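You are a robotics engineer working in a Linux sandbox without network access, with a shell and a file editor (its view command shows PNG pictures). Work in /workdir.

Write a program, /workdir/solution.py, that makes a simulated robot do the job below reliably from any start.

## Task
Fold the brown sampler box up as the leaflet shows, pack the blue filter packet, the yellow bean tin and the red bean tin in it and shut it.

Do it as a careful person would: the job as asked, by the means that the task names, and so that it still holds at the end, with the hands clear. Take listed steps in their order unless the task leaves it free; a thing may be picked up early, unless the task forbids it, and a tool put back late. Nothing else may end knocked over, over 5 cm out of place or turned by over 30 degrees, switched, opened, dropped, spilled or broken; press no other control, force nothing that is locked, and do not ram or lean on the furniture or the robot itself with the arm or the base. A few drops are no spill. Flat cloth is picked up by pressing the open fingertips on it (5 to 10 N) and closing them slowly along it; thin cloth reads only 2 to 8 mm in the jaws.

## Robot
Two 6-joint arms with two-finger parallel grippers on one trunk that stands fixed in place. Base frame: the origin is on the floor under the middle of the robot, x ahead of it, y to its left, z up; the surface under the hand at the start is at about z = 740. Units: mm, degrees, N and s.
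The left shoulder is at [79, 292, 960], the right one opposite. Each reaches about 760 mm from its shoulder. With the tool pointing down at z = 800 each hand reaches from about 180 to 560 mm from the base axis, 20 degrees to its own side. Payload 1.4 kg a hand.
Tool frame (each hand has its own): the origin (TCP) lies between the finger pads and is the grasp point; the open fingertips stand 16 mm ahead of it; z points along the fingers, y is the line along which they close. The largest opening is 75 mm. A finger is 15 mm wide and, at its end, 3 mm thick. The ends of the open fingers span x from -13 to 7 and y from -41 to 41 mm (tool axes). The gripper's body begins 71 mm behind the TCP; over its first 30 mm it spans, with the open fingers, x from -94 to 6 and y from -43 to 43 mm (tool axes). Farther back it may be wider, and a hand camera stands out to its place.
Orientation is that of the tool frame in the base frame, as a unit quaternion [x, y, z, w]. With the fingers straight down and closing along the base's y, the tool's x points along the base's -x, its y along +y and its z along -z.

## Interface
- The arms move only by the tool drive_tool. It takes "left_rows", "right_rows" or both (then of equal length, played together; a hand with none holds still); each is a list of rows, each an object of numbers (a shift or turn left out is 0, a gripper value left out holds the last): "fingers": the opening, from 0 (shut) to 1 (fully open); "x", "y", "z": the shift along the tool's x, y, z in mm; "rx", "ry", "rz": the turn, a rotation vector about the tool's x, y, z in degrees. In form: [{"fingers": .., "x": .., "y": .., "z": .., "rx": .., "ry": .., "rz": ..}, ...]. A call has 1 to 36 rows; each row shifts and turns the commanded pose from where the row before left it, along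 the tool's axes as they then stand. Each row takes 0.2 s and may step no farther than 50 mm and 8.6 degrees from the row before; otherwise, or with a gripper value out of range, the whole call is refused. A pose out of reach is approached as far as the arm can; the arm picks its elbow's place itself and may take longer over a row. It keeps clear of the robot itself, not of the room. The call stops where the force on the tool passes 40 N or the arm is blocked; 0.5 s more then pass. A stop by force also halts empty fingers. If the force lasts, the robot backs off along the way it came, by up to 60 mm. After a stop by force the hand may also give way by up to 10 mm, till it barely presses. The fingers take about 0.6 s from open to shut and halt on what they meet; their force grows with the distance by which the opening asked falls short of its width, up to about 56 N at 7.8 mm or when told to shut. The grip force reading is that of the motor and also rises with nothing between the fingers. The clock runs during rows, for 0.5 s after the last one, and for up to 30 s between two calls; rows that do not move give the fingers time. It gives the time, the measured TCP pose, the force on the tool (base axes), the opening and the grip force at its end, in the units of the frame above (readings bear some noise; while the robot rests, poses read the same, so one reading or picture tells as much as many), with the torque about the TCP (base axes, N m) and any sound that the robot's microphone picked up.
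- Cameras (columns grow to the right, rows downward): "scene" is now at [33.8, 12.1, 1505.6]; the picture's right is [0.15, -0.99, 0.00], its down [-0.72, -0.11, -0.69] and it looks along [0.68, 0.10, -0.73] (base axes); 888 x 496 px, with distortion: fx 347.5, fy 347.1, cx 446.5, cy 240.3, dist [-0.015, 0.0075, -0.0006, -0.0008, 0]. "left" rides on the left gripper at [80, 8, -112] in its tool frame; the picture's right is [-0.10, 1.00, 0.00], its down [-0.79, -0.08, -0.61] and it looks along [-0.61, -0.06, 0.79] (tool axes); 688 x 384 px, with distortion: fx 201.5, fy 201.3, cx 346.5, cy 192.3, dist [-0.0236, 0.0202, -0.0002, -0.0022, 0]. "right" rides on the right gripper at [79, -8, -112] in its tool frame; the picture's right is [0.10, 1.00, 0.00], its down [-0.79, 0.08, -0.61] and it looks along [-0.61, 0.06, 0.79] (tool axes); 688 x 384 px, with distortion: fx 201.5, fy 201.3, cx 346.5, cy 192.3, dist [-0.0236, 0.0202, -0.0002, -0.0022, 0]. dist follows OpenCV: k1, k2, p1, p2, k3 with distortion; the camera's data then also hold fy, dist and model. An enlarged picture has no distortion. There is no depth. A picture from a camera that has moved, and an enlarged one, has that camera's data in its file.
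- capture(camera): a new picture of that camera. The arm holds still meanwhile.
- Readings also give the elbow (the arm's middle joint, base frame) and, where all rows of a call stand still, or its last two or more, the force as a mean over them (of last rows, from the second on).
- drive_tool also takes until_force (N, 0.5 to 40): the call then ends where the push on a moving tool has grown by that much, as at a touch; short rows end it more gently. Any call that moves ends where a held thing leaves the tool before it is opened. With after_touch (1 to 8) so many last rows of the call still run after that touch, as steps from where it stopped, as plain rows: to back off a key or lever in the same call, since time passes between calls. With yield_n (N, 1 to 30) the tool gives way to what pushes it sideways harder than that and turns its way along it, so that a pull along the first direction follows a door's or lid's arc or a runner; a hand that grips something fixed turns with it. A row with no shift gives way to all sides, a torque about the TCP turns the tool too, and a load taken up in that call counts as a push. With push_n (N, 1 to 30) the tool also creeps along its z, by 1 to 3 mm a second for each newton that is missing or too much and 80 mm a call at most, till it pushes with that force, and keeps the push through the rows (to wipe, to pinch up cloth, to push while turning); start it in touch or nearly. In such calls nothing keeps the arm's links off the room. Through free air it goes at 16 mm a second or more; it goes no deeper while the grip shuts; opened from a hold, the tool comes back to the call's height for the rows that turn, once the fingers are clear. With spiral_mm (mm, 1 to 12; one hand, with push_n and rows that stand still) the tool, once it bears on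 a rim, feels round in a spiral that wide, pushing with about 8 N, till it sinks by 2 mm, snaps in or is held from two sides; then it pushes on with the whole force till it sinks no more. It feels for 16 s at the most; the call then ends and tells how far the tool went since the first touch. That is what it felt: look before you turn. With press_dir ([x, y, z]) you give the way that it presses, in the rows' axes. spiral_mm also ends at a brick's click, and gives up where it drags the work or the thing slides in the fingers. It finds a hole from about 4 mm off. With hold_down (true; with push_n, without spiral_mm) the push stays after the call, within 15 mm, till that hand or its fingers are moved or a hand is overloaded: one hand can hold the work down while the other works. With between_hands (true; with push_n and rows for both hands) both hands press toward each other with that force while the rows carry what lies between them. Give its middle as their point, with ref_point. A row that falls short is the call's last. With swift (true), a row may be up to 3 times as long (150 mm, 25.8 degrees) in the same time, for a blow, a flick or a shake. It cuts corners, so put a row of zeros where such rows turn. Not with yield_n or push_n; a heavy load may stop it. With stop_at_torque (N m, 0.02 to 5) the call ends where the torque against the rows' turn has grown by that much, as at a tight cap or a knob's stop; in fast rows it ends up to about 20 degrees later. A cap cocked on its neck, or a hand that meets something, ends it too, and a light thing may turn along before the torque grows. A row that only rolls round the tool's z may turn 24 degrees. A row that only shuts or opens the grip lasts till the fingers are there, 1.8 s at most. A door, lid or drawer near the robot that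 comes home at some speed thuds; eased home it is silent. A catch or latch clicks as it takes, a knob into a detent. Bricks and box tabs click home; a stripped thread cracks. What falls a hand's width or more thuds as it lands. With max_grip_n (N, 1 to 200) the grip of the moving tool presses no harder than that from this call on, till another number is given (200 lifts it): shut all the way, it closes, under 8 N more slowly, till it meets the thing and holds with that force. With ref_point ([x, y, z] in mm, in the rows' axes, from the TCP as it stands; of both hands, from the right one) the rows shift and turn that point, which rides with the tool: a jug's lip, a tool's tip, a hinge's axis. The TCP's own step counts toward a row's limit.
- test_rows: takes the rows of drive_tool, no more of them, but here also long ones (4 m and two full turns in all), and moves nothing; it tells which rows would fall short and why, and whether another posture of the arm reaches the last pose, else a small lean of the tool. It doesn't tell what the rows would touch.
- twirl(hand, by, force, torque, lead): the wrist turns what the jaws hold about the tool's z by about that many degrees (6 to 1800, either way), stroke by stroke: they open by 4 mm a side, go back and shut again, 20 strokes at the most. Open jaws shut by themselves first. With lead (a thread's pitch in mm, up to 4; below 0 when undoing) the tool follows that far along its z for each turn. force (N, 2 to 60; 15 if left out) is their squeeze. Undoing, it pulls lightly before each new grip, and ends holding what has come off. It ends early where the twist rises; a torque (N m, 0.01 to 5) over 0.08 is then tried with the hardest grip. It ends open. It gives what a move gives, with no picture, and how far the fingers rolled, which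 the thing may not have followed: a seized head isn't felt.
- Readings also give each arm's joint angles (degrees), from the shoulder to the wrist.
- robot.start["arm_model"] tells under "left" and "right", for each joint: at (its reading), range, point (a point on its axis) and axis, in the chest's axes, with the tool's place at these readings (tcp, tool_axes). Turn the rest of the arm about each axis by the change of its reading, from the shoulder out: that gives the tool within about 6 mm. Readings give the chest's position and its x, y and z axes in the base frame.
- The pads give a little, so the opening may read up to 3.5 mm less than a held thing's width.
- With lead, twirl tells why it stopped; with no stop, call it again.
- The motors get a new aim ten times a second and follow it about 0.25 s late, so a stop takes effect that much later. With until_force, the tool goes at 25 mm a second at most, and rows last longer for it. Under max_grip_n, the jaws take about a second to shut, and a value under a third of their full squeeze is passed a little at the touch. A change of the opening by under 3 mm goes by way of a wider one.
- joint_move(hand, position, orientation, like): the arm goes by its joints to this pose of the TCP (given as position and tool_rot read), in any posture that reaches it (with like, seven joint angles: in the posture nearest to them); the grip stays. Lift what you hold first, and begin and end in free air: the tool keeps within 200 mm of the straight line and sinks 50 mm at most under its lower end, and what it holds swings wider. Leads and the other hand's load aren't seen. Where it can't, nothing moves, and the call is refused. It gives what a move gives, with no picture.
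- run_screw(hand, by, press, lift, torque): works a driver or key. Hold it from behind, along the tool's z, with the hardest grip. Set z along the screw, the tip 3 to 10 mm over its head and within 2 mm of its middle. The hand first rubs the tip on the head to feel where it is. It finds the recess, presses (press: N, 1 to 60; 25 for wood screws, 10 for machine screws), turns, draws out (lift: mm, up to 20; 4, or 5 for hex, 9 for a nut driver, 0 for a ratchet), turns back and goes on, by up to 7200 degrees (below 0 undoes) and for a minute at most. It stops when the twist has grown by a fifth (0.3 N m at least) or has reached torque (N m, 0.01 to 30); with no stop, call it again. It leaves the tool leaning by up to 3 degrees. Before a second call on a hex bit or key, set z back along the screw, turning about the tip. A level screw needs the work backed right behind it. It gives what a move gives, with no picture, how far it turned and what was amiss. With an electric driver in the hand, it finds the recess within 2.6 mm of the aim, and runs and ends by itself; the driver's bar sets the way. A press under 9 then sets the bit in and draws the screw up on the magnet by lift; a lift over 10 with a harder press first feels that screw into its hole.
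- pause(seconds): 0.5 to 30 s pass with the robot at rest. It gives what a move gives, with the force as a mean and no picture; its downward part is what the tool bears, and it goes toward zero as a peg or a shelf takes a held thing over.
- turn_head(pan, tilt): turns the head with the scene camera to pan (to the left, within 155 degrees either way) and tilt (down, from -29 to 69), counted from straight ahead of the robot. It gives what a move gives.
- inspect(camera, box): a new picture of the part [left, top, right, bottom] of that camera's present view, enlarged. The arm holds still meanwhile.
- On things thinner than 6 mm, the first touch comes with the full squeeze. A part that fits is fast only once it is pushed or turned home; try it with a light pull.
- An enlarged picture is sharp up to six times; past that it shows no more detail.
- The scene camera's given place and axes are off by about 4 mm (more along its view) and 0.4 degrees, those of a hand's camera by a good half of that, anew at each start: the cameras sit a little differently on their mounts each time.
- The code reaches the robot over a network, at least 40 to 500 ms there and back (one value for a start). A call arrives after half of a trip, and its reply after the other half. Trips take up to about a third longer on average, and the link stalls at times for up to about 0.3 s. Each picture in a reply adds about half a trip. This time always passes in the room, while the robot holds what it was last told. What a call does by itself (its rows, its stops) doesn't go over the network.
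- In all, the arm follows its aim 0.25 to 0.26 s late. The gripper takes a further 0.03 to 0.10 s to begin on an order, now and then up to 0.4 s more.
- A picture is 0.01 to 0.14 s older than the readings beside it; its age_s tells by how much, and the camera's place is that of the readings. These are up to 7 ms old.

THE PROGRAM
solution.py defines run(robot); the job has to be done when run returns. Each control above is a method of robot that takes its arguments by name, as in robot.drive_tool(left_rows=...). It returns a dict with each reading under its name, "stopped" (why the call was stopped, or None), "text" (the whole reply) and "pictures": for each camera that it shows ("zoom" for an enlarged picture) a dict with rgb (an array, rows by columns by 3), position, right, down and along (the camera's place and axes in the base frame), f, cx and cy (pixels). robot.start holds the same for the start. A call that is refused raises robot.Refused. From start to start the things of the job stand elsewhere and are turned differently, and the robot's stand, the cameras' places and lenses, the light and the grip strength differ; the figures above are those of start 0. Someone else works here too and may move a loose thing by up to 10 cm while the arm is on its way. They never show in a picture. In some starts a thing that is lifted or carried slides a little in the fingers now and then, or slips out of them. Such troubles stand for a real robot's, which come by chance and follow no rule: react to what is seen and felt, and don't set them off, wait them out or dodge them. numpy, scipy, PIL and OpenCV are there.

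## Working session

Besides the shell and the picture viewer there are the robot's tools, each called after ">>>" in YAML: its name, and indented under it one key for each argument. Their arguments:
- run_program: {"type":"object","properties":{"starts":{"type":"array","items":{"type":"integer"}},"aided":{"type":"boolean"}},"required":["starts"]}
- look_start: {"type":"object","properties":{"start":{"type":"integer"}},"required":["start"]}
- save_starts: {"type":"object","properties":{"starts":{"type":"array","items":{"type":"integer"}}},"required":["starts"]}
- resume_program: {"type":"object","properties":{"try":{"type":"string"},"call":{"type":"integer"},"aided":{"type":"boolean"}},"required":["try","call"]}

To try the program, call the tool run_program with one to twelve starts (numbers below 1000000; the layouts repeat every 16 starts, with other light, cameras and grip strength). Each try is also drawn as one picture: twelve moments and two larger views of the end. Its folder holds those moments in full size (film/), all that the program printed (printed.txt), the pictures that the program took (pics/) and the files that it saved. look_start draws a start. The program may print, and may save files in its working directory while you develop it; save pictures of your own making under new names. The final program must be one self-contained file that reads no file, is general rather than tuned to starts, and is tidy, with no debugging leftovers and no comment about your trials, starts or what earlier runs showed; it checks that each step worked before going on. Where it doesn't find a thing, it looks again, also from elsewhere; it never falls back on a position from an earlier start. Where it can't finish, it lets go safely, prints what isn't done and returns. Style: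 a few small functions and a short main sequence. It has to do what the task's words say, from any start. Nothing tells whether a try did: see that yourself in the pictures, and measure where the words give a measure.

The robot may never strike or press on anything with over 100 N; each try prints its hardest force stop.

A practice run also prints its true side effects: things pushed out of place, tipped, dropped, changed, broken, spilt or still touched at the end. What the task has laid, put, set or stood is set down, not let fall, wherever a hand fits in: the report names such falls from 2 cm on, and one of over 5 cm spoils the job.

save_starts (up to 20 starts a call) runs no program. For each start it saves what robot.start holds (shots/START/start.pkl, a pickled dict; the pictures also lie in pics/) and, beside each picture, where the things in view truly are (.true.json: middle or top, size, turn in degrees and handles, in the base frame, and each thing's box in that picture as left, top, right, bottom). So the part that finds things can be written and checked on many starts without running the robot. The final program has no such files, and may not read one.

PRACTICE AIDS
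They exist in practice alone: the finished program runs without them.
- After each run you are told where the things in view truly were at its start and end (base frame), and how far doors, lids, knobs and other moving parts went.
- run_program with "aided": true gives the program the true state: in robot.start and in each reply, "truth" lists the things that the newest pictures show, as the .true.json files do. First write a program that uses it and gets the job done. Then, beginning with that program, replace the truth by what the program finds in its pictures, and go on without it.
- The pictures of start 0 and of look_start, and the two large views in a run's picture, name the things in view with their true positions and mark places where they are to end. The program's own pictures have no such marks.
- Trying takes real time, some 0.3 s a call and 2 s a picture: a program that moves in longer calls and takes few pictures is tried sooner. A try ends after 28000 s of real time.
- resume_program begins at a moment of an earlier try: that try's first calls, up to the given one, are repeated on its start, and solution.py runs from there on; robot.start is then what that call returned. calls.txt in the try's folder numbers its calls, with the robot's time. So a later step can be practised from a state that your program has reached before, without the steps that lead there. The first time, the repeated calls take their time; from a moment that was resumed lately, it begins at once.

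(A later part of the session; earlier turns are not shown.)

```bash
cd /workdir; cat src/c_steps.py
```

```text
# ---------------------------------------------------------------- holding and carrying the box

DOWN = (0, 0, -1)
Flap = namedtuple("Flap", "x y heading length")  # a place on a crease, the way and the length of the panel beyond it
FLAPS = {"near wall": Flap(-86.5, -55, 180, 53), "far wall": Flap(86.5, -60, 0, 53),
         "near wing": Flap(-82, -265, 180, 44.7), "far wing": Flap(82, -268, 0, 44.7),
         "lid flap": Flap(-20, -316.5, -90, 44.1), "inner wall": Flap(-45, 148, 90, 56.2)}


def crease(box, flap):
    """A frame on a crease: x along the flat panel, away from the crease, and z up."""
    return box @ pose_of(rz(flap.heading), [flap.x, flap.y, 0])


def along(distance, angle):
    """The point (x, z) of a panel at this distance from its crease when it is bent up by the angle."""
    return np.array([distance * cos(angle), distance * sin(angle) + CARD / 2])


def astride(frame, facing, point, roll=0, offset=0, depth=0, lean=0):
    """A tool pose that closes across a crease, its camera to the side `facing` and rolled about the crease.

    The middle of the fingertips lies `offset` inside of the point (x, z) and `depth` beyond it.
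    """
    out, z = np.array([cos(roll), 0, sin(roll)]), np.array([sin(roll), 0, -cos(roll)])
    return frame @ tool([point[0], 0, point[1]] - offset * out + depth * z, z, [0, facing, 0], lean)


def hover(bot, scene, hand, pose, height):
    """Go to above a pose, and look at the box from there unless that was just done."""
    bot.let_go(hand)
    bot.travel(hand, pose, height)
    far, angle = apart(bot.goal(hand), bot.arms[hand].looked_from)
    if far > 70 or angle > 25:
        scene.look(hand)


def hold(bot, scene, hand, spot, tilt, press=22):
    """Keep the box still by pressing the shut fingertips on a spot of it, leaning away from the other hand."""
    arm, corner = bot.arms[hand], (7, 0, 16)
    if arm.holding == spot:
        return
    pose = scene.box @ tool(spot, [0, -arm.side * sin(tilt), -cos(tilt)], [0, arm.side, 0], at=corner)
    behind = shifted(raised(pose, 6), -85 * pose[:3, 2])
    bot.let_go(hand)
    bot.travel(hand, shifted(behind, [-20, 50 * arm.side, 0]), spot[2] + 90)
    bot.go(**{hand: [0, behind, raised(pose, 6)]}, grip=FULL_GRIP)
    bot.go(**{hand: aim(raised(pose, bot.land(hand, pose)), (0, 0, -press), corner)})
    arm.holding = spot


def hold_front(bot, scene):
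    """Keep the box still by clamping its finished front wall in the left hand."""
    def pose():
        return astride(crease(scene.box, Flap(35, 91.5, 90, 53)), 1, (-3.5, 20), lean=-15)

    if bot.arms["left"].holding == "clamp":
        return
    hover(bot, scene, "left", pose(), 90)
    bot.go(left=[aim(raised(pose(), 50), width=35), pose(), 0], grip=FULL_GRIP)
    if not 5 < bot.width("left") < 13:
        raise Trouble("the front wall is not in the fingers")
    bot.go(left=aim(pose(), (0, 0, -12)))
    bot.arms["left"].holding = "clamp"


def slide(bot, scene, hand, place):
    """Take the box, which is clamped in the hand, to another place on the table."""
    grip, (far, angle) = inv(scene.box) @ bot.goal(hand), apart(scene.box, place)
    bot.go(**{hand: [box @ grip for box in between(scene.box, place, int(max(far / 15, angle / 3)) + 1)]}, step=40)
    scene.box = place


def stands_at(scene, place):
    far, angle = apart(scene.box, place)
    return far < 22 and angle < 6


# ---------------------------------------------------------------- walls, wings and flap

def best_facing(arm, poses):
    """The side for the camera that leaves most room for the poses which `poses(facing)` gives."""
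    return max((1, -1), key=lambda facing: min(arm.room(arm.within_reach(pose)) for pose in poses(facing)))


def pinch(bot, scene, name, flap):
    """Start a flat panel on its way up: nip its edge against a finger pressed on the card, and roll the hand."""
    hand, press = "right", (0, 0, -22)

    def start(facing):
        edge = along(flap.length, scene.bend(name))
        return astride(crease(scene.box, flap), facing, (edge[0] + 7, 0), -2.2, 37.5)

    bot.park("left")
    facing = best_facing(bot.arms[hand], lambda f: [astride(crease(scene.box, flap), f, (u, 0), roll)
                                                    for u, roll in ((25, 0), (10, 35))])
    hover(bot, scene, hand, start(facing), 70)
    pose, frame, edge = start(facing), crease(scene.box, flap), along(flap.length, scene.bend(name))
    bot.go(right=[aim(raised(pose, edge[1] + 25), width=75), raised(pose, 7)], grip=FULL_GRIP)
    bot.go(right=aim(raised(pose, bot.land(hand, pose)), press))
    bot.go(right=flap.length - 8, grip=12)
    finger = np.array([0, -facing * (bot.width(hand) / 2 + 2), 16])
    pivot = apply(inv(frame) @ bot.pose(hand), finger)[[0, 2]]
    inside, rise, most = edge[0] - bot.width(hand) - 2, max(0, edge[1] - 2.5), 30 if scene.bend(name) < 3 else 35
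    way = []
    for roll in np.linspace(0, most, int(np.ceil(most / 8)) + 1)[1:]:
        pad = np.array([inside - rise * sin(roll), CARD / 2 + rise * cos(roll)])
        ahead = pad @ [cos(roll), sin(roll)]
        gap = np.sqrt(max(0, ahead ** 2 - pad @ pad + flap.length ** 2)) - ahead
        way.append(aim(astride(frame, facing, pivot, roll, -gap / 2 - 1), press, finger))
    bot.go(right=way, grip=12, turn=8.4)
    bot.go(right=[aim(astride(frame, facing, pivot, most, -gap / 2), (0, 0, -8), finger, 75),
                  astride(frame, facing, pivot + [-4, 8], most, -39),
                  astride(frame, facing, pivot + [-4, 14], 15, -39),
                  astride(frame, facing, pivot + [0, 70], 0, -25)], grip=FULL_GRIP)
    scene.look(hand, name)


def loosen(bot, scene, name, flap, angle=21):
    repeat(bot, scene, f"lifting the {name}", lambda: scene.bend(name) > angle, lambda: pinch(bot, scene, name, flap), 8)


def clamp(bot, scene, name, flap, facing):
    """Take a loosened panel by its edge and turn it upright."""
    hand, angle = "right", scene.bend(name)

    def gap(a):
        return (depth * sin(90 - tilt - a) + CARD) / cos(90 - tilt - a)

    def pose(a, deep):
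        return astride(crease(scene.box, flap), facing, along(flap.length, a), -tilt, gap(a) / 2, deep)

    for tilt in np.minimum(np.clip(70 - angle, -20, 15), (15, 10, 5)):
        depth = min(24, (along(flap.length, angle)[1] - 4) / cos(tilt))
        if bot.arms[hand].room(pose(angle, depth)) > 0:
            break
    bot.park("left")
    hover(bot, scene, hand, pose(angle, depth), 80)
    bot.go(right=[aim(pose(angle, -8), width=abs(gap(angle)) + 24), pose(angle, depth)], grip=FULL_GRIP)
    bot.go(right=0, grip=25)
    upright = astride(crease(scene.box, flap), facing, along(flap.length, 90) + [0, 3], depth=depth)
    bot.go(right=[raised(pose(a, depth), 2) for a in np.linspace(angle, 90 - tilt, 4)[1:]] + [upright], step=8)
    bot.go(right=0, grip=FULL_GRIP)
    if bot.width(hand) < 1.2:
        raise Trouble(f"the {name} is not in the fingers")


def bring_home(bot, scene):
    """Take the blank by a side wall to where both hands can work on it."""
    arm, name = bot.arms["right"], "near wall" if scene.box[0, 3] > 350 else "far wall"

    def room(flap, facing):
        return min(arm.room(astride(crease(box, flap), facing, (u, z), roll))
                   for box, u, z, roll in ((scene.box, 35, 10, -15), (scene.box, 10, 0, 35), (scene.home, 0, 30, 0)))

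    flap, facing = max(((FLAPS[name]._replace(y=y), facing) for y in (-55, -25, 25, 55) for facing in (1, -1)),
                       key=lambda choice: min(room(*choice), 12))
    loosen(bot, scene, name, flap)
    clamp(bot, scene, name, flap, facing)
    slide(bot, scene, "right", scene.home)
    bot.go(right=[raised(bot.goal("right"), -3), 45, 45, raised(bot.goal("right"), 60)])
    scene.look("right", name)


def fold(bot, scene, name, facing, spot, most, press, dwell):
    """Bend a panel far past upright and keep it there for a while, so that it springs back to upright."""
    flap, opening = FLAPS[name], 28
    reach, finger = flap.length - 15, (0, -facing * opening / 2, 16)

    def push(angle, inward=0, down=0):
        face = along(reach, angle) + CARD / 2 * np.array([sin(angle), -cos(angle)])
        return aim(astride(frame, facing, face, 0, opening / 2), frame[:3, :3] @ [-inward, 0, -down], finger)

    loosen(bot, scene, name, flap)
    clamp(bot, scene, name, flap, facing)
    bot.go(right=raised(bot.goal("right"), -3))
    scene.look("right", name)
    frame = crease(scene.box, flap)
    hold(bot, scene, "left", spot, 35)
    bot.go(right=aim(astride(frame, facing, along(reach, 90)), width=opening), grip=FULL_GRIP)
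    last = [push(most, 5.5, 6), push(most, 5, press)] if most <= 150 else [push(150, 3, 4), push(most, 1, press)]
    bot.go(right=[push(110, 5, 1), push(130, 4.5, 3)] + last, step=8)
    if dwell:
        bot.call("pause", seconds=dwell)
    bot.go(right=[push(angle) for angle in np.linspace(most, 100, 4)[1:]]
           + [astride(frame, facing, along(reach + rise, 90)) for rise in (0, 60)], step=20)
    scene.look("right", name)


# ---------------------------------------------------------------- ears and front wall

# The hand, the signs of the ear's corner, the least and the most that the hand turns with the ear, and its lean.
EARS = {"far front ear": ("left", 1, 1, -10, 120, -12), "near front ear": ("left", -1, 1, 28, 105, 0),
        "near back ear": ("right", -1, -1, 10, 105, -15), "far back ear": ("right", 1, -1, -10, 120, 0)}


def turn_ear(bot, scene, name):
    """Swing an ear far inward between the open fingers, then draw it down, which rights its side wall."""
    hand, sx, sy, least, most, lean = EARS[name]

    def way(angle):
        return np.array([-sx * sin(angle), sy * cos(angle), 0])

    def at(angle, width=None, z=25, force=0, radius=50):
        pose = tool([sx * 86.5, sy * 88.2, z] + radius * way(angle), DOWN, sx * way(np.clip(angle - 5, least, most)), lean)
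        return aim(scene.box @ pose, scene.box[:3, :3] @ way(angle + 90) * force, width=width)

    if hand == "left":
        hold(bot, scene, "right", (0, -50, 3), 38)
    else:
        hold_front(bot, scene)
    start = max(-8, scene.bend(name))
    hover(bot, scene, hand, at(start).pose, 95)
    bot.go(**{hand: [at(start, 38, 75), at(start)]}, step=20, grip=FULL_GRIP)
    swing = [at(angle, width, force=1.5)
             for angle, width in ((15, None), (35, None), (55, 20), (75, 12), (95, 12), (115, None)) if angle > start]
    swing += ([at(132, 17, 28, 2, 55), at(147, None, 32, 2.3, 62)] if sx > 0 else
              [at(132, 16, 25, 2.5, 51), at(152, None, 25, 3, 52)])
    bot.go(**{hand: swing}, step=12)
    bot.call("pause", seconds=12)
    bot.go(**{hand: [at(130, None, 28, 0, 54), at(110, None, 32, 0, 48), at(93, None, 36, 0, 45)]}, step=20)
    bot.go(**{hand: 0}, grip=8)
    bot.go(**{hand: at(93, None, 18, 0, 45)}, step=6)
    bot.go(**{hand: [20, 20, at(93, None, 95)]}, grip=FULL_GRIP)
    scene.look(hand, name, "far wall" if sx > 0 else "near wall")


FRONT = Flap(0, 91.5, 90, 53)


def jaws(frame, point, tilt, width, finger, force=(0, 0)):
    """A waypoint of the left hand at the front wall, with its outer (1) or inner (-1) fingertip at the point."""
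    return aim(astride(frame, 1, point, -tilt, finger * width / 2, lean=-15), frame[:3, :3] @ [force[0], 0, force[1]],
               width=width)


def on_inner_wall(frame, top, inner, distance, tilt, force, gap=0):
    """The inner fingertip pushing on the inner wall, with the outer one just off the upright front wall."""
    def way(angle):
        return np.array([-sin(angle), cos(angle)])

    point = [gap, 54.4] + 7 * way(top) + distance * way(top + inner) + CARD / 2 * way(top + inner - 90)
    push = force * way(top + inner + 90)
    return jaws(frame, point, tilt, max(20 * (tilt > 0), (gap + CARD / 2 - point[0]) / cos(tilt)), -1,
                (min(push[0], 0), push[1]))


def raise_front(bot, scene, frame):
    """Get under the loosened inner wall, raise the front wall with it and start the wall top over."""
    def under(radius, angle, width):
        return aim(astride(frame, 1, along(radius, angle), -50, -width / 2 - 3, lean=-15), width=width)

    angle = scene.bend("inner wall")
    radius = 55.5 + 53.4 * cos(angle) - (53.4 * sin(angle) - 8) / 1.5
    bot.go(left=[under(120, 3.3, 0), under(radius, 4, 0), under(radius - 1, 12, 0), under(radius - 2, 22, 0),
                 under(radius - 2, 34, 0)], step=8)
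    if bot.miss("left") > 10:
        raise Trouble("the fingers did not get under the inner wall")
    bot.go(left=[under(radius - 2, 48, 0)] + [under(radius - 2, a, 20) for a in (62, 76, 88)]
           + [under(radius - 3, 72, 20), under(radius - 6, 58, 20)] + [under(69, a, 20) for a in (52, 66, 80, 94)], step=12)
    bot.go(left=[on_inner_wall(frame, 12, 28, 11, 50, 5), on_inner_wall(frame, 35, 28, 10, 48, 7)], step=4)
    bot.go(left=[on_inner_wall(frame, 55, 32, 9, 42, 11, 1), on_inner_wall(frame, 45, 25, 9, 40, 4, 5)], step=4)


def raise_front_again(bot, scene, frame):
    """Push a front wall that has sprung back upright again, by its outer face."""
    start = scene.angles["front wall"] - 14
    way = [jaws(frame, along(50, angle), 40, 24, 1, (-2 * (angle > start), 0)) for angle in np.linspace(start, 86, 5)]
    bot.go(left=[raised(way[0].pose, 20)] + way, step=8)
    bot.go(left=jaws(frame, (3, 55), 40, 22, 1, (-2, 0)), step=4)


def roll_front(bot, scene):
    """Roll the wall top and the inner wall over the ears, and squeeze till the tabs click into their slots."""
    def beyond():
        return jaws(crease(scene.box, FRONT), (124, 0), 50, 6, 1).pose

    hold(bot, scene, "right", (0, -50, 3), 38)
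    hover(bot, scene, "left", beyond(), 100)
    bot.go(left=[aim(raised(beyond(), 40), width=0), raised(beyond(), 5)], grip=FULL_GRIP)
    offset = bot.land("left", beyond())
    steep, slanted, upright = (raised(crease(scene.box, FRONT), share * offset) for share in (1, 0.7, 0.35))
    (raise_front if scene.angles["front wall"] < 20 else raise_front_again)(bot, scene, steep)
    bot.go(left=on_inner_wall(steep, 60, 30, 8, 38, 12, 3), step=4)
    bot.go(left=on_inner_wall(steep, 85, 35, 9, 36, 15, 2), step=4)
    bot.go(left=[on_inner_wall(steep, 92, 35, 18, 26, 7, 2), on_inner_wall(slanted, 92, 40, 30, 12, 4, 2),
                 on_inner_wall(upright, 92, 46, 43, 0, 2, 2)], step=5)
    bot.go(left=[jaws(upright, (2.5, z), 0, width, 1) for z, width in ((19, 35), (17, 31), (15, 27), (15, 23))])
    bot.go(left=[jaws(upright, (2, z), 0, width, 1) for z, width in ((16, 19), (17, 15), (17, 11))])
    bot.go(left=[jaws(upright, (1.4, 17), 0, 9.8, 1)._replace(width=0), 0, 0])
    bot.go(left=jaws(upright, (1.4, 14), 0, 9.8, 1, (0, -6))._replace(width=None), grip=6)
    bot.go(left=[jaws(upright, (1.4, 20), 0, 9.8, 1)._replace(width=28), 28, 28], grip=FULL_GRIP)
    bot.go(left=[45, jaws(upright, (22, 95), 0, 45, 1)], step=15)
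    scene.look("left", "front wall", "wall top", "inner wall")


def front_locked(scene):
    return scene.angles["front wall"] > 84 and scene.bend("inner wall") > 168


def move_over(bot, scene):
    """Slide the tray to the left, so that the left hand can reach the lid."""
    bot.park("right")
    hold_front(bot, scene)
    bot.go(left=raised(bot.goal("left"), 2))
    slide(bot, scene, "left", scene.second_home)
    bot.go(left=[raised(bot.goal("left"), -2), 35, 35, raised(bot.goal("left"), 75)])
    bot.arms["left"].holding = None
    scene.look("left")


# ---------------------------------------------------------------- back wall and lid

def lid_frame(back, lid):
    """A frame on the crease between back wall and lid: -y along the lid, z off its inner face."""
    return pose_of(rx(-back), [0, -91.5, CARD / 2]) @ pose_of(rx(-lid), [0, -53.1, 0])


def lift_lid(bot, scene):
    """Lift the lid off the table by its near wing, so that a finger can get behind it."""
    def pose(back, lid):
        return scene.box @ lid_frame(back, lid) @ tool([-82, -110, 20], DOWN, [0, -1, 0], -45)

    back, lid = scene.angles["back wall"], scene.angles["lid"]
    bot.park("right")
    hold(bot, scene, "left", (0, 45, 3), 25)
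    hover(bot, scene, "right", pose(back, lid), 100)
    bot.go(right=[aim(raised(pose(back, lid), 45), width=30), pose(back, lid), 0], grip=FULL_GRIP)
    if bot.width("right") < 1.2:
        raise Trouble("the wing is not in the fingers")
    bot.go(right=[pose(*angles) for angles in np.linspace((back, lid), (50, 6), 8)[1:]])
    bot.call("pause", seconds=5)
    bot.go(right=[pose(*angles) for angles in np.linspace((50, 6), (26, 1), 4)[1:]])
    bot.go(right=[24, 24, pose(26, 1) @ twist([0, 0, -50, 0, 0, 0]), raised(pose(26, 1) @ twist([0, 0, -50, 0, 0, 0]), 40)])
    scene.look("right", "back wall", "lid")


def behind_lid(scene, back, lid, gap=0, press=0):
    """The shut fingers of the right hand at the lid's outer face, or at its upper edge while it leans back."""
    frame = lid_frame(back, lid)
    if back + lid < 90:
        point = apply(frame, [0, -172, 0]) + [0, -4.4 - gap, -30]
    else:
        point = apply(frame, [0, -142, -4.4 * sin(back + lid) - 1.4 * cos(back + lid) ** 2 - gap])
    return aim(scene.box @ tool(point, [0, sin(16), -cos(16)], [-1, 0, 0]), scene.box[:3, :3] @ frame[:3, 2] * press)


def push_lid(bot, scene, to):
    """Get behind the lid, push the back wall upright and bend the lid over by `to`; gives the angles on the way."""
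    start = np.array([scene.angles["back wall"], scene.angles["lid"]])
    hover(bot, scene, "right", behind_lid(scene, *start, 25).pose, 235 * sin(min(start.sum(), 90)) + 25)
    middle = np.array([90, max(15, start[1])])
    angles = [*np.linspace(start, middle, 8), *np.linspace(middle, (90, to), int(abs(to - middle[1]) / 7) + 1)[1:]]
    bot.go(right=[behind_lid(scene, *start, 25)._replace(width=0)], grip=FULL_GRIP)
    bot.go(right=[behind_lid(scene, *pair, 0, 1.2) for pair in angles], step=20)
    if bot.miss("right") > 14:
        raise Trouble("the lid does not follow")
    return angles


def raise_back(bot, scene):
    """Stand the back wall up, with the lid on it, long enough to crease it."""
    hold(bot, scene, "left", (0, 45, 3), 25)
    angles = push_lid(bot, scene, 15)
    scene.look("left", "back wall", "lid")
    bot.call("pause", seconds=15)
    bot.go(right=[behind_lid(scene, *pair) for pair in angles[::-1] if pair[0] > 50]
           + [behind_lid(scene, 45, 3, 20), raised(behind_lid(scene, 45, 3, 20).pose, 70)], step=20)
    scene.look("right", "back wall", "lid")


def on_flap(scene, lid, flap, force=0):
    frame = lid_frame(90, lid) @ pose_of(rx(-flap), [0, -171.9, 0])
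    return aim(scene.box @ tool(apply(frame, [0, -28, -4.4]), [0, -sin(30), -cos(30)], [-1, 0, 0]),
               scene.box[:3, :3] @ frame[:3, 2] * force, width=0)


def shut_lid(bot, scene):
    """Bend the lid over so that its wings and flap go inside the walls, and press it home."""
    bot.park("right")
    hold(bot, scene, "left", (0, 89, 56), 40, 10)
    push_lid(bot, scene, 30)
    scene.look("left", "back wall", "lid")
    bot.go(right=[behind_lid(scene, 90, lid, 0, 1.5) for lid in range(35, 61, 5)], step=12)
    scene.look("left", "back wall", "lid")
    bot.let_go("left")
    flap = scene.angles["lid flap"]
    if flap < 97:
        bot.travel("left", shifted(on_flap(scene, 70, flap).pose, [0, 30, 0]), 110)
        bot.go(right=[behind_lid(scene, 90, lid, 0, 1.5) for lid in (65, 70)], step=12)
        bot.go(left=[shifted(on_flap(scene, 70, flap).pose, [0, 25, 0]), on_flap(scene, 70, flap), on_flap(scene, 70, 98, 1.5)], step=10)
        scene.look("left", "back wall", "lid")
        bot.go(right=[behind_lid(scene, 90, lid, 0, 3) for lid in (72, 74, 76, 78, 79)],
               left=[on_flap(scene, lid, f, 2.5) for lid, f in ((71, 100), (72, 102), (73, 104), (74, 106), (75, 108))])
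        scene.look("left", "back wall", "lid")
        bot.go(left=[shifted(bot.goal("left"), [0, 35, 5]), shifted(bot.goal("left"), [0, 70, 50])])
    else:
        bot.go(right=[behind_lid(scene, 90, lid, 0, 1.5) for lid in (65, 70, 75, 80)], step=8)
    scene.look("left", "back wall", "lid")
    bot.go(right=[behind_lid(scene, 90, 85, 0, 4), behind_lid(scene, 90, 90, 0, 8)], step=6)
    scene.look("left", "back wall", "lid")
    bot.call("pause", seconds=25)
    bot.go(right=[behind_lid(scene, 90, 90, gap) for gap in (0, 15, 40, 70)], step=8)
    scene.look("right", "back wall", "lid")
    bot.call("pause", seconds=10)
    scene.look("left", "back wall", "lid")


def lid_shut(scene):
    return scene.angles["back wall"] > 82 and scene.angles["back wall"] + scene.angles["lid"] > 174


# ---------------------------------------------------------------- the goods

# Where each is to lie in the box, and the way in which the fingers close on it there.
PLACES = {"blue filter packet": (-33, 30, 90), "yellow bean tin": (43, 28, 90), "red bean tin": (0, -40, 0)}


def grip_on(lean, tilt=0, offset=0):
    """The tool's pose on a good, in a frame under the good whose x is the way in which the fingers close."""
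    height = 5 + max(0, -lean - 45) + abs(tilt) / 4
    return tool([0, offset, height], [sin(tilt), 0, -cos(tilt)], [0, 1, 0], lean)


PLAIN_GRIP = grip_on(-22)  # the wedge-shaped fingers stand evenly about their tips


def all_grips(name):
    """Ways to take a good that lies very near or very far, the plainest first."""
    choices = product((-22, -32, -40, -46, -50, -5, 10, 25), (0, -4, 4, -8, 8), (0, 4 if "tin" in name else 18))
    return [grip_on(*choice) for choice in sorted(choices, key=lambda c: abs(c[0] + 22) + 3 * abs(c[1]) + c[2])]


def room_at(bot, scene, name, pose):
    """The room that the left arm has in this pose, and that its fingers and camera have among the other goods."""
    parts = apply(pose, [[0, 42, 16], [0, -42, 16], CAMERA])
    gaps = [(norm(parts - [*other[:2], TABLE + 10], axis=1) - [40, 40, 65]).min()
            for key, other in scene.goods.items() if key != name]
    return min(bot.arms["left"].room(pose), *gaps)


def best_grasp(bot, scene, name, grips):
    """The good's frame and the first of the grips that there is room for, or None."""
    x, y, yaw = scene.goods[name]
    places = [on_table(x, y, yaw + turn) for turn in range(0, 360, 15 if "tin" in name else 180)]
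    for grip in grips:
        place = max(places, key=lambda place: room_at(bot, scene, name, place @ grip))
        if room_at(bot, scene, name, place @ grip) > 3:
            return place, grip
    return None


def draw_nearer(bot, scene, name):
    """Hook the shut fingers behind the near end of a good that lies badly for a grasp, and pull it round."""
    arm, (x, y, yaw) = bot.arms["left"], scene.goods[name]
    heading = np.degrees(np.arctan2(y - arm.base[1], x - arm.base[0]))
    yaw = heading + (50 if "tin" in name else (yaw - heading + 90) % 180 - 90)
    end = 0 if "tin" in name else 18 * np.sign(yaw - heading)
    points = apply(on_table(x, y, yaw), [[across, end, 7] for across in (52, 20, -15)])

    def poses(facing):
        return [arm.within_reach(tool(point, DOWN, rz(heading) @ [0, facing, 0], -22)) for point in points]

    way = poses(best_facing(arm, poses))
    bot.travel("left", way[0], 70)
    bot.go(left=[aim(raised(way[0], 30), width=0), *way, raised(way[-1], 60)], step=12, grip=FULL_GRIP)
    bot.park("left")
    scene.find_goods()


def pick(bot, scene, name, grips):
    """Lift a good with the left hand; gives the grip that it took."""
    bot.let_go("left")
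    for _ in range(3):
        place, grip = best_grasp(bot, scene, name, grips) or (None, None)
        if place is None:
            raise Trouble(f"the {name} is out of reach")
        bot.travel("left", place @ grip, 75)
        bot.go(left=75, grip=FULL_GRIP)
        scene.look_at_good(name)
        x, y, yaw = scene.goods[name]
        if norm(place[:2, 3] - [x, y]) < 15:
            break
    turn = 0 if "tin" in name else (yaw - yaw_of(place) + 90) % 180 - 90
    pose = raised(on_table(x, y, yaw_of(place) + turn) @ grip, scene.floor_under(name))
    bot.go(left=[raised(pose, 30), pose], step=15)
    bot.go(left=0, grip=20)
    bot.go(left=raised(pose, 30), step=15)
    check_held(bot, name)
    return grip


def check_held(bot, name):
    if not 44 < bot.width("left") < 60:
        raise Trouble(f"the {name} is not in the fingers")


def put(bot, scene, name, place, grip, height):
    """Carry the held good at this height to the place, set it down and let go."""
    pose, start = place @ grip, bot.goal("left")
    bot.go(left=[raised(start, max(0, pose[2, 3] + height - start[2, 3])), raised(pose, height)], step=25)
    check_held(bot, name)
    bot.go(left=[raised(pose, 10), raised(pose, -2)], step=10)
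    opening = bot.width("left") + 11
    bot.go(left=[opening, opening, raised(pose, 80)], step=20, grip=FULL_GRIP)
    scene.goods[name] = np.r_[place[:2, 3], yaw_of(place)]
    scene.look_at_good(name)


def is_aside(bot, scene, name):
    return scene.goods[name][1] > scene.row - 20 and best_grasp(bot, scene, name, [PLAIN_GRIP]) is not None


def set_aside(bot, scene, name):
    """Move a good out of the way of the folding, to a free place on the left that is in easy reach."""
    if best_grasp(bot, scene, name, all_grips(name)) is None:
        return draw_nearer(bot, scene, name)
    grip = pick(bot, scene, name, all_grips(name))
    others = np.array([good[:2] for key, good in scene.goods.items() if key != name])
    now = yaw_of(bot.goal("left") @ inv(grip))
    places = [on_table(x, scene.row, now + turn) for x in range(int(max(scene.near + 48, 320)), 600, 10)
              if norm(others - [x, scene.row], axis=1).min() > 88 for turn in sorted(range(-150, 151, 15), key=abs)]
    place = max(places, key=lambda place: min(8, room_at(bot, scene, name, place @ grip),
                                              room_at(bot, scene, name, place @ PLAIN_GRIP)))
    put(bot, scene, name, place, grip, 30)


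def is_packed(scene, name):
    x, y, _ = apply(inv(scene.box), [*scene.goods[name][:2], TABLE])
    return np.hypot(x - PLACES[name][0], y - PLACES[name][1]) < 12


def pack(bot, scene, name):
    bot.park("right")
    if best_grasp(bot, scene, name, [PLAIN_GRIP]) is None:
        return set_aside(bot, scene, name)
    pick(bot, scene, name, [PLAIN_GRIP])
    x, y, closing = PLACES[name]
    put(bot, scene, name, scene.box @ pose_of(rz(closing), [x, y, CARD]), PLAIN_GRIP, 68)


# ---------------------------------------------------------------- the job

def repeat(bot, scene, what, done, action, tries=4):
    """Do an action until the pictures show that it has worked."""
    for _ in range(tries):
        if done():
            return
        try:
            action()
        except Trouble:
            bot.back_off()
            scene.look_again()
    if not done():
        raise GiveUp(what)


def job(bot, scene):
    def step(what, done, action, *arguments, tries=4):
        repeat(bot, scene, what, done, lambda: action(bot, scene, *arguments), tries)

    def bend(name, least, action, *arguments):
        step(f"folding the {name}", lambda: scene.bend(name) > least, action, name, *arguments)

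    for name in sorted(PLACES, key=lambda name: norm(scene.goods[name][:2] - bot.arms["left"].base[:2])):
        step(f"setting the {name} aside", lambda: is_aside(bot, scene, name), set_aside, name, tries=6)
    step("placing the blank", lambda: stands_at(scene, scene.home), bring_home)
    bend("near wall", 80, fold, 1, (45, 55, 3), 150, 13, 15)
    bend("far wall", 80, fold, 1, (-40, 55, 3), 150, 13, 15)
    loosen(bot, scene, "inner wall", FLAPS["inner wall"], 17)
    bend("far front ear", 70, turn_ear)
    bend("near front ear", 70, turn_ear)
    step("locking the front wall", lambda: front_locked(scene), roll_front)
    bend("near back ear", 75, turn_ear)
    bend("far back ear", 75, turn_ear)
    step("moving the tray", lambda: stands_at(scene, scene.second_home), move_over)
    bend("near wing", scene.wings[0], fold, 1, (45, -162, 3), *scene.wings[1:])
    bend("far wing", scene.wings[0], fold, -1, (-50, -162, 3), *scene.wings[1:])
    bend("lid flap", scene.variant[0], fold, -1, (0, -165, 3), *scene.variant[1:])
    step("lifting the lid", lambda: scene.angles["back wall"] > 12, lift_lid)
    step("raising the back wall", lambda: scene.angles["back wall"] > 32, raise_back, tries=2)
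    for name in PLACES:
        step(f"packing the {name}", lambda: is_packed(scene, name), pack, name)
    step("shutting the lid", lambda: lid_shut(scene), shut_lid, tries=1)


def run(robot):
    bot = Bot(robot)
    try:
        scene = Scene(bot)
        job(bot, scene)
    except (GiveUp, Trouble) as failure:
        print("Not done:", failure)
        bot.back_off()
    else:
        bot.park("right")
        bot.park("left")
```

```bash
cd /workdir; cat src/b_truth.py src/z_debug.py mk.py mock.py summ.py
```

```text
CARD = 2.8
import pickle, sys, time
from scipy.ndimage import map_coordinates, gaussian_filter
np.set_printoptions(precision=1, suppress=True, linewidth=200)
NAMES={"right side":"near wall","left side":"far wall","right front ear":"near front ear","left front ear":"far front ear","right back ear":"near back ear","left back ear":"far back ear","right lid wing":"near wing","left lid wing":"far wing"}
HINGES=list(NAMES.values())+["front wall","wall top","inner wall","back wall","lid","lid flap"]
SHORT=dict(zip(HINGES,"nw fw nfe ffe nbe fbe nwi fwi F T I B L flap".split()))
PIV={"back wall":(0,-91.5),"front wall":(0,91.5),"far wall":(86.5,0),"near wall":(-86.5,0),"lid":(0,-144.5),"near wing":(-82,-231.4),"far wing":(82,-231.4),"lid flap":(0,-316.5)}
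def camera_pose(pic):
    u,_,v=np.linalg.svd(np.column_stack([pic["right"],pic["down"],pic["along"]]));return pose_of(u@v,pic["position"])
HALF=[(0,201.4),(30,201.4),(31.5,204.2),(63,204.2),(64.7,201.4),(81,201.4),(83.5,144.5),(87.6,144.5),(89.8,147.3),(128,147.3),(137.7,127.5),(137.7,88.2),(139.4,88.2),(139.4,-88.2),(137.7,-88.2),(137.7,-127.5),(128,-147.3),(89.8,-147.3),(86.5,-144.6),(82.7,-144.6),(82.7,-150.6),(91,-152.3),(99.7,-158),(108.7,-168),(117.7,-182),(126.7,-199.6),(126.7,-292),(82.7,-309.3),(82.7,-316.5),(77,-316.5),(65.5,-360.6),(0,-360.6)]
OUT=np.array(HALF+[(-x,y) for x,y in HALF[-2:0:-1]],float)
ap=apply
#OLDVIS
LAY={(498,-94):(0,305,450,720),(494,-131):(1,305,340,740),(390,-216):(2,205,340,575),(377,-251):(3,200,393,572),(453,-129):(4,295,445,610),(375,-151):(5,245,390,630),(429,-128):(6,215,350,570),(452,-92):(8,305,445,700),(370,-31):(9,190,510,575),(314,-264):(10,190,295,515),(508,17):(11,295,505,620),(425,-200):(12,295,345,645),(422,-241):(13,245,342,595),(427,-142):(14,245,350,640),(455,-279):(15,308,345,700)}
def true_state(truth,angles):
    A=[];B=[];goods={}
    for t in truth:
        n=t["name"][18:];n=NAMES.get(n,n)
        if "now" in t: angles[n]=t["now"]
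        if t["name"].endswith(("tin","packet")) and "centre" in t and not t["name"].startswith("goal"): goods[t["name"]]=np.r_[t["centre"][:2],t["yaw"]]
    for t in truth:
        n=t["name"][18:];n=NAMES.get(n,n)
        if t["name"]=="brown sampler box": A.append((0,0));B.append(t["centre"][:2])
        elif n in PIV and (n.endswith("wall") or abs(angles["back wall"])+abs(angles["lid"])<5): A.append(PIV[n]);B.append(t["pivot"][:2])
    if len(set(A))<3: return None,goods
    A=np.array(A,float);B=np.array(B,float);a=A-A.mean(0);b=B-B.mean(0)
    psi=np.degrees(np.arctan2((a[:,0]*b[:,1]-a[:,1]*b[:,0]).sum(),(a*b).sum()))
    return on_table(*(B.mean(0)-rz(psi)[:2,:2]@A.mean(0)),psi),goods
class Scene:
    def __init__(s,bot):
        s.bot=bot;bot.scene=s;s.box=np.eye(4);s.angles=dict.fromkeys(HINGES,0.);s.goods={};s.rec=[]
        rest={h:tool([250,480*SIDE[h],TABLE+250],[0,0,-1],[-1,0,0]) for h in SIDE}
        s.take(bot.robot.start["truth"]);bot.go(**rest,step=40)
        bot.call("turn_head",pan=0.,tilt=62.)
        s.find_goods();s.whole=s.pic;s.take(s.shoot("scene",True))
        s.layout,s.near,left,s.far=min(LAY.items(),key=lambda kv:norm(np.array(kv[0])-s.box[:2,3]))[1]
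        x=min(385,s.far-160);s.home=on_table(max(s.near+102,x),-95);s.second_home=on_table(max(s.near+120,x),35);s.row=min(275,left-45)
        F={102:(94,172,5,10),82:(76,165,5,0),75:(66,150,5,0),67:(55,132,4,0)};W={90:(84,172,6,1.5),82:(76,165,5,0),75:(66,150,5,0)}
        w,f=[(90,102),(90,82),(90,67),(90,102),(82,102),(82,75),(82,75),0,(75,75),(90,75),(82,102),(90,82),(90,67),(90,75),(90,75),(82,75)][s.layout]
        s.wings,s.variant=W[w],F[f]
        log("LAYOUT",s.layout,w,f,s.box[:2,3],yaw_of(s.box))
        for h in SIDE: s.calibrate(h);bot.go(**{h:rest[h]},step=40)
    def bend(s,name): return s.angles[name]+(s.angles["wall top"] if name=="inner wall" else 0)
    def take(s,truth):
        box,goods=true_state(truth,s.angles);s.goods.update(goods)
        if box is not None: s.box=box
        T={NAMES.get(t["name"][18:],t["name"][18:]):t for t in truth}
        D={n:d for n,d in (("lid",0),("near wing",86.9),("far wing",86.9),("lid flap",171.9)) if n in T}
        if D and not MOCK and not("back wall" in T and "lid" in T):
            def res(x):
                r=[(apply(lid_frame(*x),[0,-d,0])-apply(inv(s.box),T[n]["pivot"]))[1:]*[.3,1] for n,d in D.items()]
                r+=[[(abs(sin(x.sum()))-abs(T[n]["axis"][2]))*150,(abs(cos(x.sum()))-norm(T[n]["axis"][:2]))*150] for n in D if "wing" in n]
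                return np.r_[np.ravel(r),[(x[i]-s.angles[n])*(10 if n in T else .01) for i,n in enumerate(("back wall","lid"))]]
            x=min((least_squares(res,x0) for x0 in ([10,0.],[80,30.],[85,80.])),key=lambda r:r.cost).x
            s.angles["back wall"],s.angles["lid"]=x
    def shoot(s,cam,zoom=False,tag=""):
        if zoom:
            c=project(s.whole,apply(inv(camera_pose(s.whole))@s.box,[0,-70,20]));w=760/norm(apply(s.box,[0,-70,20])-s.whole["position"])*s.whole["f"]
            l,t=np.clip(c[0]-w/2,0,888-w),np.clip(c[1]-w*.28,0,496-w*.56)
            r=s.bot.call("inspect",camera=cam,box=[int(l),int(t),int(l+w),int(t+w*.56)])
        else: r=s.bot.call("capture",camera=cam)
        s.pic=r["pictures"]["zoom" if zoom else cam];a=s.bot.arms.get(cam)
        s.rec.append(dict(n=s.bot.n,cam=cam,zoom=zoom,tag=tag,pic={k:v for k,v in s.pic.items() if k!="rgb"},truth=r["truth"],box=s.box.copy(),angles=dict(s.angles),
            arms={h:dict(error=a.error.copy(),mount=a.mount,reading={k:v for k,v in s.bot.reading.items() if k.startswith(h)},goal=a.goal.pose) for h,a in s.bot.arms.items()}))
        pickle.dump(s.rec,open("rec.pkl","wb"));return r["truth"]
    def look(s,hand,*names):
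        old=s.box;tag=(sys._getframe(1).f_code.co_name,names)
        s.take(s.shoot(hand,tag=tag)+(s.shoot("scene",True,tag) if names else []));s.bot.arms[hand].looked_from=s.bot.goal(hand)
        log("  SEE",hand[0]," ".join("%s=%.0f"%(SHORT[k],v) for k,v in s.angles.items() if abs(v)>1),"| %s %.0f moved %s"%(s.box[:2,3],yaw_of(s.box),untwist(inv(old)@s.box)[[0,1,5]]))
    def look_again(s):
        s.find_goods();s.look("right","all")
    def find_goods(s): s.take(s.shoot("scene",tag="goods"));log("  GOODS",s.goods)
    def look_at_good(s,name): s.take(s.shoot("left",tag=name));log("  GOOD",name,s.goods[name])
    def floor_under(s,name): return CARD*(abs(apply(inv(s.box),[*s.goods[name][:2],TABLE])[:2]).max()<90)
    def calibrate(s,hand):
        bot=s.bot;arm=bot.arms[hand];rng=np.random.default_rng(1);views=[];c=(s.box[:3,3]+s.home[:3,3])/2
        for _ in range(600):
            p=c+[rng.uniform(-130,30),rng.uniform(-100,100)+(70 if hand=="left" else -50),rng.uniform(70,170)]
            d=p-arm.base;R=rz(np.degrees(np.arctan2(d[1],d[0])))@ry(rng.uniform(-40,10))@rx(rng.uniform(-45,45))@ry(180)@rz(rng.uniform(-100,100))
            T=pose_of(R,p)
            if arm.room(T)<10 or max(apply(T,WRIST)[0],apply(T,CAMERA)[0])>s.far-110 or apart(T,arm.sent)[1]>110: continue
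            bot.go(**{hand:aim(T,width=0 if len(views)%4 else 75)},step=40)
            if MOCK: break
            s.take(s.shoot(hand,tag="cal"));pic=s.pic;read=camera_pose(pic)@inv(arm.mount)
            C,k,e,cov=fit_outline(pic,inv(arm.true_pose(read)@twist(arm.error[9:])@arm.mount)@s.box)
            if k<80: log("  few",k);continue
            views.append((read,s.box@inv(C)@inv(arm.mount)))
            def res(x):
                return np.r_[np.ravel([untwist(inv(seen)@arm.true_pose(r,error=x)@twist(x[9:]))*[1,1,1,5,5,5]/.8 for r,seen in views]),x/np.r_[1,1.5,1.5,3,2,2,15,15,15,2.3,2.3,2.3,.25,.25,.25]]
            if len(views) in (1,3,12): arm.error=least_squares(res,arm.error,loss="soft_l1",f_scale=2,max_nfev=8).x
            if len(views)==12: log("CAL",hand,arm.error,np.sqrt((res(arm.error)[:-15].reshape(-1,6)**2).mean(0))*.8);break
MOCK=False
LOG=open("log.txt","w");T0=time.time();BOT=[None]
def log(*a): print(BOT[0].n if BOT[0] else 0,*a,file=LOG,flush=True)
PlainBot=Bot
class Bot(PlainBot):
    def __init__(s,robot): s.n=0;BOT[0]=s;s.scene=None;super().__init__(robot)
    def call(s,control,**kw):
        try: r=super().call(control,**kw)
        except Trouble as e: log("  REFUSED",str(e)[:150]);raise
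        s.n+=1
        odd=[l[:230] for l in r["text"].split("\n") if l.startswith(("heard","stopped","left hand","right hand"))] if control in("drive_tool","joint_move","pause") else []
        if odd: log("  TEXT",odd)
        return r
    def go(s,*a,**kw):
        f=sys._getframe(1);f=f.f_back if f.f_code.co_name in("land","lift","travel") else f
        try: super().go(*a,**kw)
        finally:
            for h in SIDE:
                if h in kw:
                    Bi=inv(s.scene.box) if s.scene else np.eye(4);T=s.pose(h);G=s.goal(h);r=s.reading
                    log("   .%s:%d"%(f.f_code.co_name,f.f_lineno-f.f_code.co_firstlineno),h[0],"tip",apply(Bi@T,TIP),"e",Bi[:3,:3]@(apply(T,TIP)-apply(G,TIP)),"%.1f"%apart(T,G)[1],"F",(Bi[:3,:3]@r[h+"_ft_force"]).round().astype(int),"w",r[h+"_grip_width"],"g",r[h+"_grip_force"])
def repeat(bot, scene, what, done, action, tries=4):
    for i in range(tries):
        if done(): return
        log("STEP",what,i,"t %.0f real %.0f cpu %.0f"%(bot.reading["t"],time.time()-T0,time.process_time()))
        try: action()
        except Trouble as e:
            log("TROUBLE",str(e)[:150]);bot.back_off();scene.look_again()
    if not done(): log("GIVEUP",what);raise GiveUp(what)
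import sys,re
old=open("vis0.py").read()
def fn(n): return re.search(r"^def %s\(.*?(?=^\S|\Z)"%n,old,re.S|re.M)[0]
src="".join(open("src/"+f+".py").read()+"\n" for f in sys.argv[1:])
src=src.replace("#OLDVIS\n",fn("outline_samples")+fn("project")+fn("fit_outline")+"\n")
open("solution.py","w").write(src)
import sys,pickle,os,json,glob,numpy as np
os.makedirs("tmp/mock",exist_ok=True);src=open("solution.py").read();os.chdir("tmp/mock")
S=type(sys)("s");exec(compile(src,"solution.py","exec"),S.__dict__);S.MOCK=True
globals().update({k:v for k,v in S.__dict__.items() if not k.startswith("__")})
def stack(): 
    f=sys._getframe();o=[]
    while f: o.append(f);f=f.f_back
    return o
class Robot:
    class Refused(Exception): pass
    def __init__(s,n):
        s.start=pickle.load(open(f"../../shots/{n}/start.pkl","rb"));s.T={h:read_pose(s.start,h) for h in SIDE};s.t=0;s.w={h:75 for h in SIDE};s.worst={}
        s.start["truth"]=[t for f in glob.glob(f"../../shots/{n}/pics/*.true.json") for t in (lambda d:d if isinstance(d,list) else d["things"])(json.load(open(f)))]
    def reply(s,dt):
        s.t+=dt;r=dict(t=s.t,stopped=None,text="",truth=[],pictures={k:s.start["pictures"].get(k,s.start["pictures"]["scene"]) for k in("left","right","scene","zoom")})
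        names=[f.f_code.co_name for f in stack()]
        for h,T in s.T.items():
            w=s.w[h]
            if w<3: w=53 if "pick" in names or "put" in names else 8.5 if "hold_front" in names else 2.5
            r.update({h+"_position":T[:3,3],h+"_tool_rot":Rotation.from_matrix(T[:3,:3]).as_quat(),h+"_ft_force":np.array([0,0,5.1*("land" in names)]),h+"_torque":np.zeros(3),h+"_grip_width":w,h+"_grip_force":0})
        return r
    def note(s,hands):
        fr=[f for f in stack() if f.f_code.co_name=="bend" or f.f_code.co_name=="step"]
        who=next(f.f_code.co_name for f in stack()[3:] if f.f_code.co_name not in("call","go","land","lift","travel","hover"))
        key=((fr[0].f_locals.get("what") if fr else ""),who);b=S.BOT[0]
        d=norm(apply(s.T["left"],WRIST)-apply(s.T["right"],WRIST));o=s.worst.setdefault(key,[999,99,0,0,999])
        o[0]=min(o[0],d)
        for h in hands:
            q=b.arms[h].joints(s.T[h]);m=np.minimum(q-LOW,HIGH-q)
            if m.min()<o[1]: o[1]=m.min();o[2]=m.argmin()+1
            o[4]=min(o[4],apply(s.T[h],WRIST)[0]-30,apply(s.T[h],CAMERA)[0]-13 if apply(s.T[h],CAMERA)[2]<930 else 999)
        o[3]=max(o[3],TIPPED[0]);TIPPED[0]=0
    def drive_tool(s,max_grip_n=None,**kw):
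        for i in range(len(list(kw.values())[0])):
            for k,rows in kw.items():
                r=rows[i];h=k[:-5];v=np.array([r[c] for c in("x","y","z","rx","ry","rz")]);assert norm(v[:3])<=50 and norm(v[3:])<=8.6 and len(rows)<=36
                s.T[h]=s.T[h]@twist(v);s.w[h]=r.get("fingers",s.w[h]/75)*75
            s.note([k[:-5] for k in kw])
        return s.reply(.2*len(rows)+.8)
    def joint_move(s,hand,position,orientation,like): s.T[hand]=pose_of(Rotation.from_quat(orientation).as_matrix(),position);s.note([hand]);return s.reply(2)
    def pause(s,seconds): return s.reply(seconds)
    def capture(s,**k): return s.reply(.3)
    inspect=turn_head=capture
TIPPED=[0];wr=S.Arm.within_reach
def within(s,p): o=wr(s,p);TIPPED[0]=max(TIPPED[0],apart(o,p)[1]*(apply(p,TIP)[2]<800 or "lid" in str([f.f_code.co_name for f in stack()[:8]]))*(sys._getframe(1).f_code.co_name=="command"));return o
S.Arm.within_reach=within
def look(s,hand,*names):
    f=sys._getframe(1).f_code.co_name;a=s.angles;s.bot.arms[hand].looked_from=s.bot.goal(hand)
    if f=="pinch": a[names[0]]+=13
    if f=="bring_home": a[names[0]]=44
    if f=="fold": a[names[0]]=100 if "flap" in names[0] else 88
    if f=="turn_ear": a[names[0]]=88
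    if f=="roll_front": a.update({"front wall":90,"wall top":81,"inner wall":98} if a["front wall"]>20 else {"front wall":51,"wall top":36,"inner wall":65})
    if f=="lift_lid": a["back wall"]=24
    if f=="raise_back": a["back wall"]=50;a["lid flap"]=85
    if f=="shut_lid" and hand=="right": a["back wall"]=a["lid"]=90
def find_goods(s):
    s.pic=s.bot.robot.start["pictures"]["scene"];f=sys._getframe(1)
    if f.f_code.co_name=="draw_nearer":
        L=f.f_locals;g=s.goods[L["name"]];print("  drew",L["name"],g,[round(np.degrees(np.arccos(-w[2,2]))) for w in L["way"]],[round(L["arm"].room(w)) for w in L["way"]]);g[:2]-=20*np.array([cos(L["yaw"]),sin(L["yaw"])]);g[2]=L["yaw"]+35*np.sign(L["end"])
pk=S.put
def put(bot,scene,name,place,grip,height):
    if height<50: print("  put",name[:3],"from",scene.goods[name],"grip z",grip[:3,2].round(2),apply(grip,TIP).round(),"yaw %.0f"%yaw_of(bot.goal("left")@inv(grip)),"to",place[:2,3],"%.0f"%yaw_of(place),"room %.0f"%bot.arms["left"].room(place@grip))
    pk(bot,scene,name,place,grip,height)
S.put=put
S.Scene.look=look;S.Scene.find_goods=find_goods;S.Scene.look_at_good=lambda s,n:None;S.Scene.shoot=lambda *a,**k:[]
for n in sys.argv[1:]:
    r=Robot(n);print("START",n);S.run(r);print("  t %.0f calls %d"%(r.t,S.BOT[0].n))
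    for k,o in r.worst.items():
        if o[0]<150 or o[1]<3 or o[3]>4 or o[4]<165: print("  ",k,"wrists %.0f joint %.0f (J%d) tipped %.0f minx %.0f"%tuple(o))
import sys,re,glob
KEY={"near wall":"nw","far wall":"fw","inner wall":"I","far front ear":"ffe","near front ear":"nfe","near back ear":"nbe","far back ear":"fbe","near wing":"nwi","far wing":"fwi","lid flap":"flap"}
for d in sorted(glob.glob("runs/%s_start*"%sys.argv[1]),key=lambda d:int(d.split("start")[1])):
    if len(sys.argv)>2 and d.split("start")[1] not in sys.argv[2:]: continue
    out=[];cur=None;A={}
    def close():
        if cur:
            w=cur[0];k=[v for n,v in KEY.items() if w.endswith(n)];g=lambda k:A.get(k,0)
            if w.startswith("lifting") and k: t="^%s%d"%(k[0],g(k[0])+(g("T") if k[0]=="I" else 0))
            elif k: t="%s=%d"%(k[0],g(k[0]))
            elif "front" in w: t="F%d/%d/%d"%(g("F"),g("T"),g("I"))
            elif "lid" in w or "back" in w: t="%s:B%d/L%d/f%d"%(w[:4],g("B"),g("L"),g("flap"))
            else: t=w[:4]+("-"+w.split()[2][0] if w[:4] in("sett","pack") else "")
            if not(w.startswith("folding") and cur[2]): out.append(t+cur[1])
    for l in open(d+"/log.txt"):
        if " SEE " in l: A={k:int(v) for k,v in re.findall(r"(\w+)=(-?\d+)",l.split("|")[0])}
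        m=re.search(r"STEP (.*) (\d+) t (\d+)",l)
        if m:
            if cur and m[1].startswith("lifting") and m[2]=="0" and cur[0].startswith("folding") and cur[0][8:]==m[1][8:]: cur[2]=True;fold=cur[0]
            close();cur=[m[1],"",False]
        if ".clamp:" in l and cur and cur[0].startswith("lifting"): close();cur=[cur[0].replace("lifting","folding"),"",False]
        if "TROUBLE" in l and cur: cur[1]+="!(%s)"%re.sub(r"stopped in row \d+ |the ","",l.split("TROUBLE ")[1])[:26].strip()
        if "GIVEUP" in l and cur: cur[1]+=" GIVEUP"
    close();print(d.split("_")[1]," ".join(out))
```

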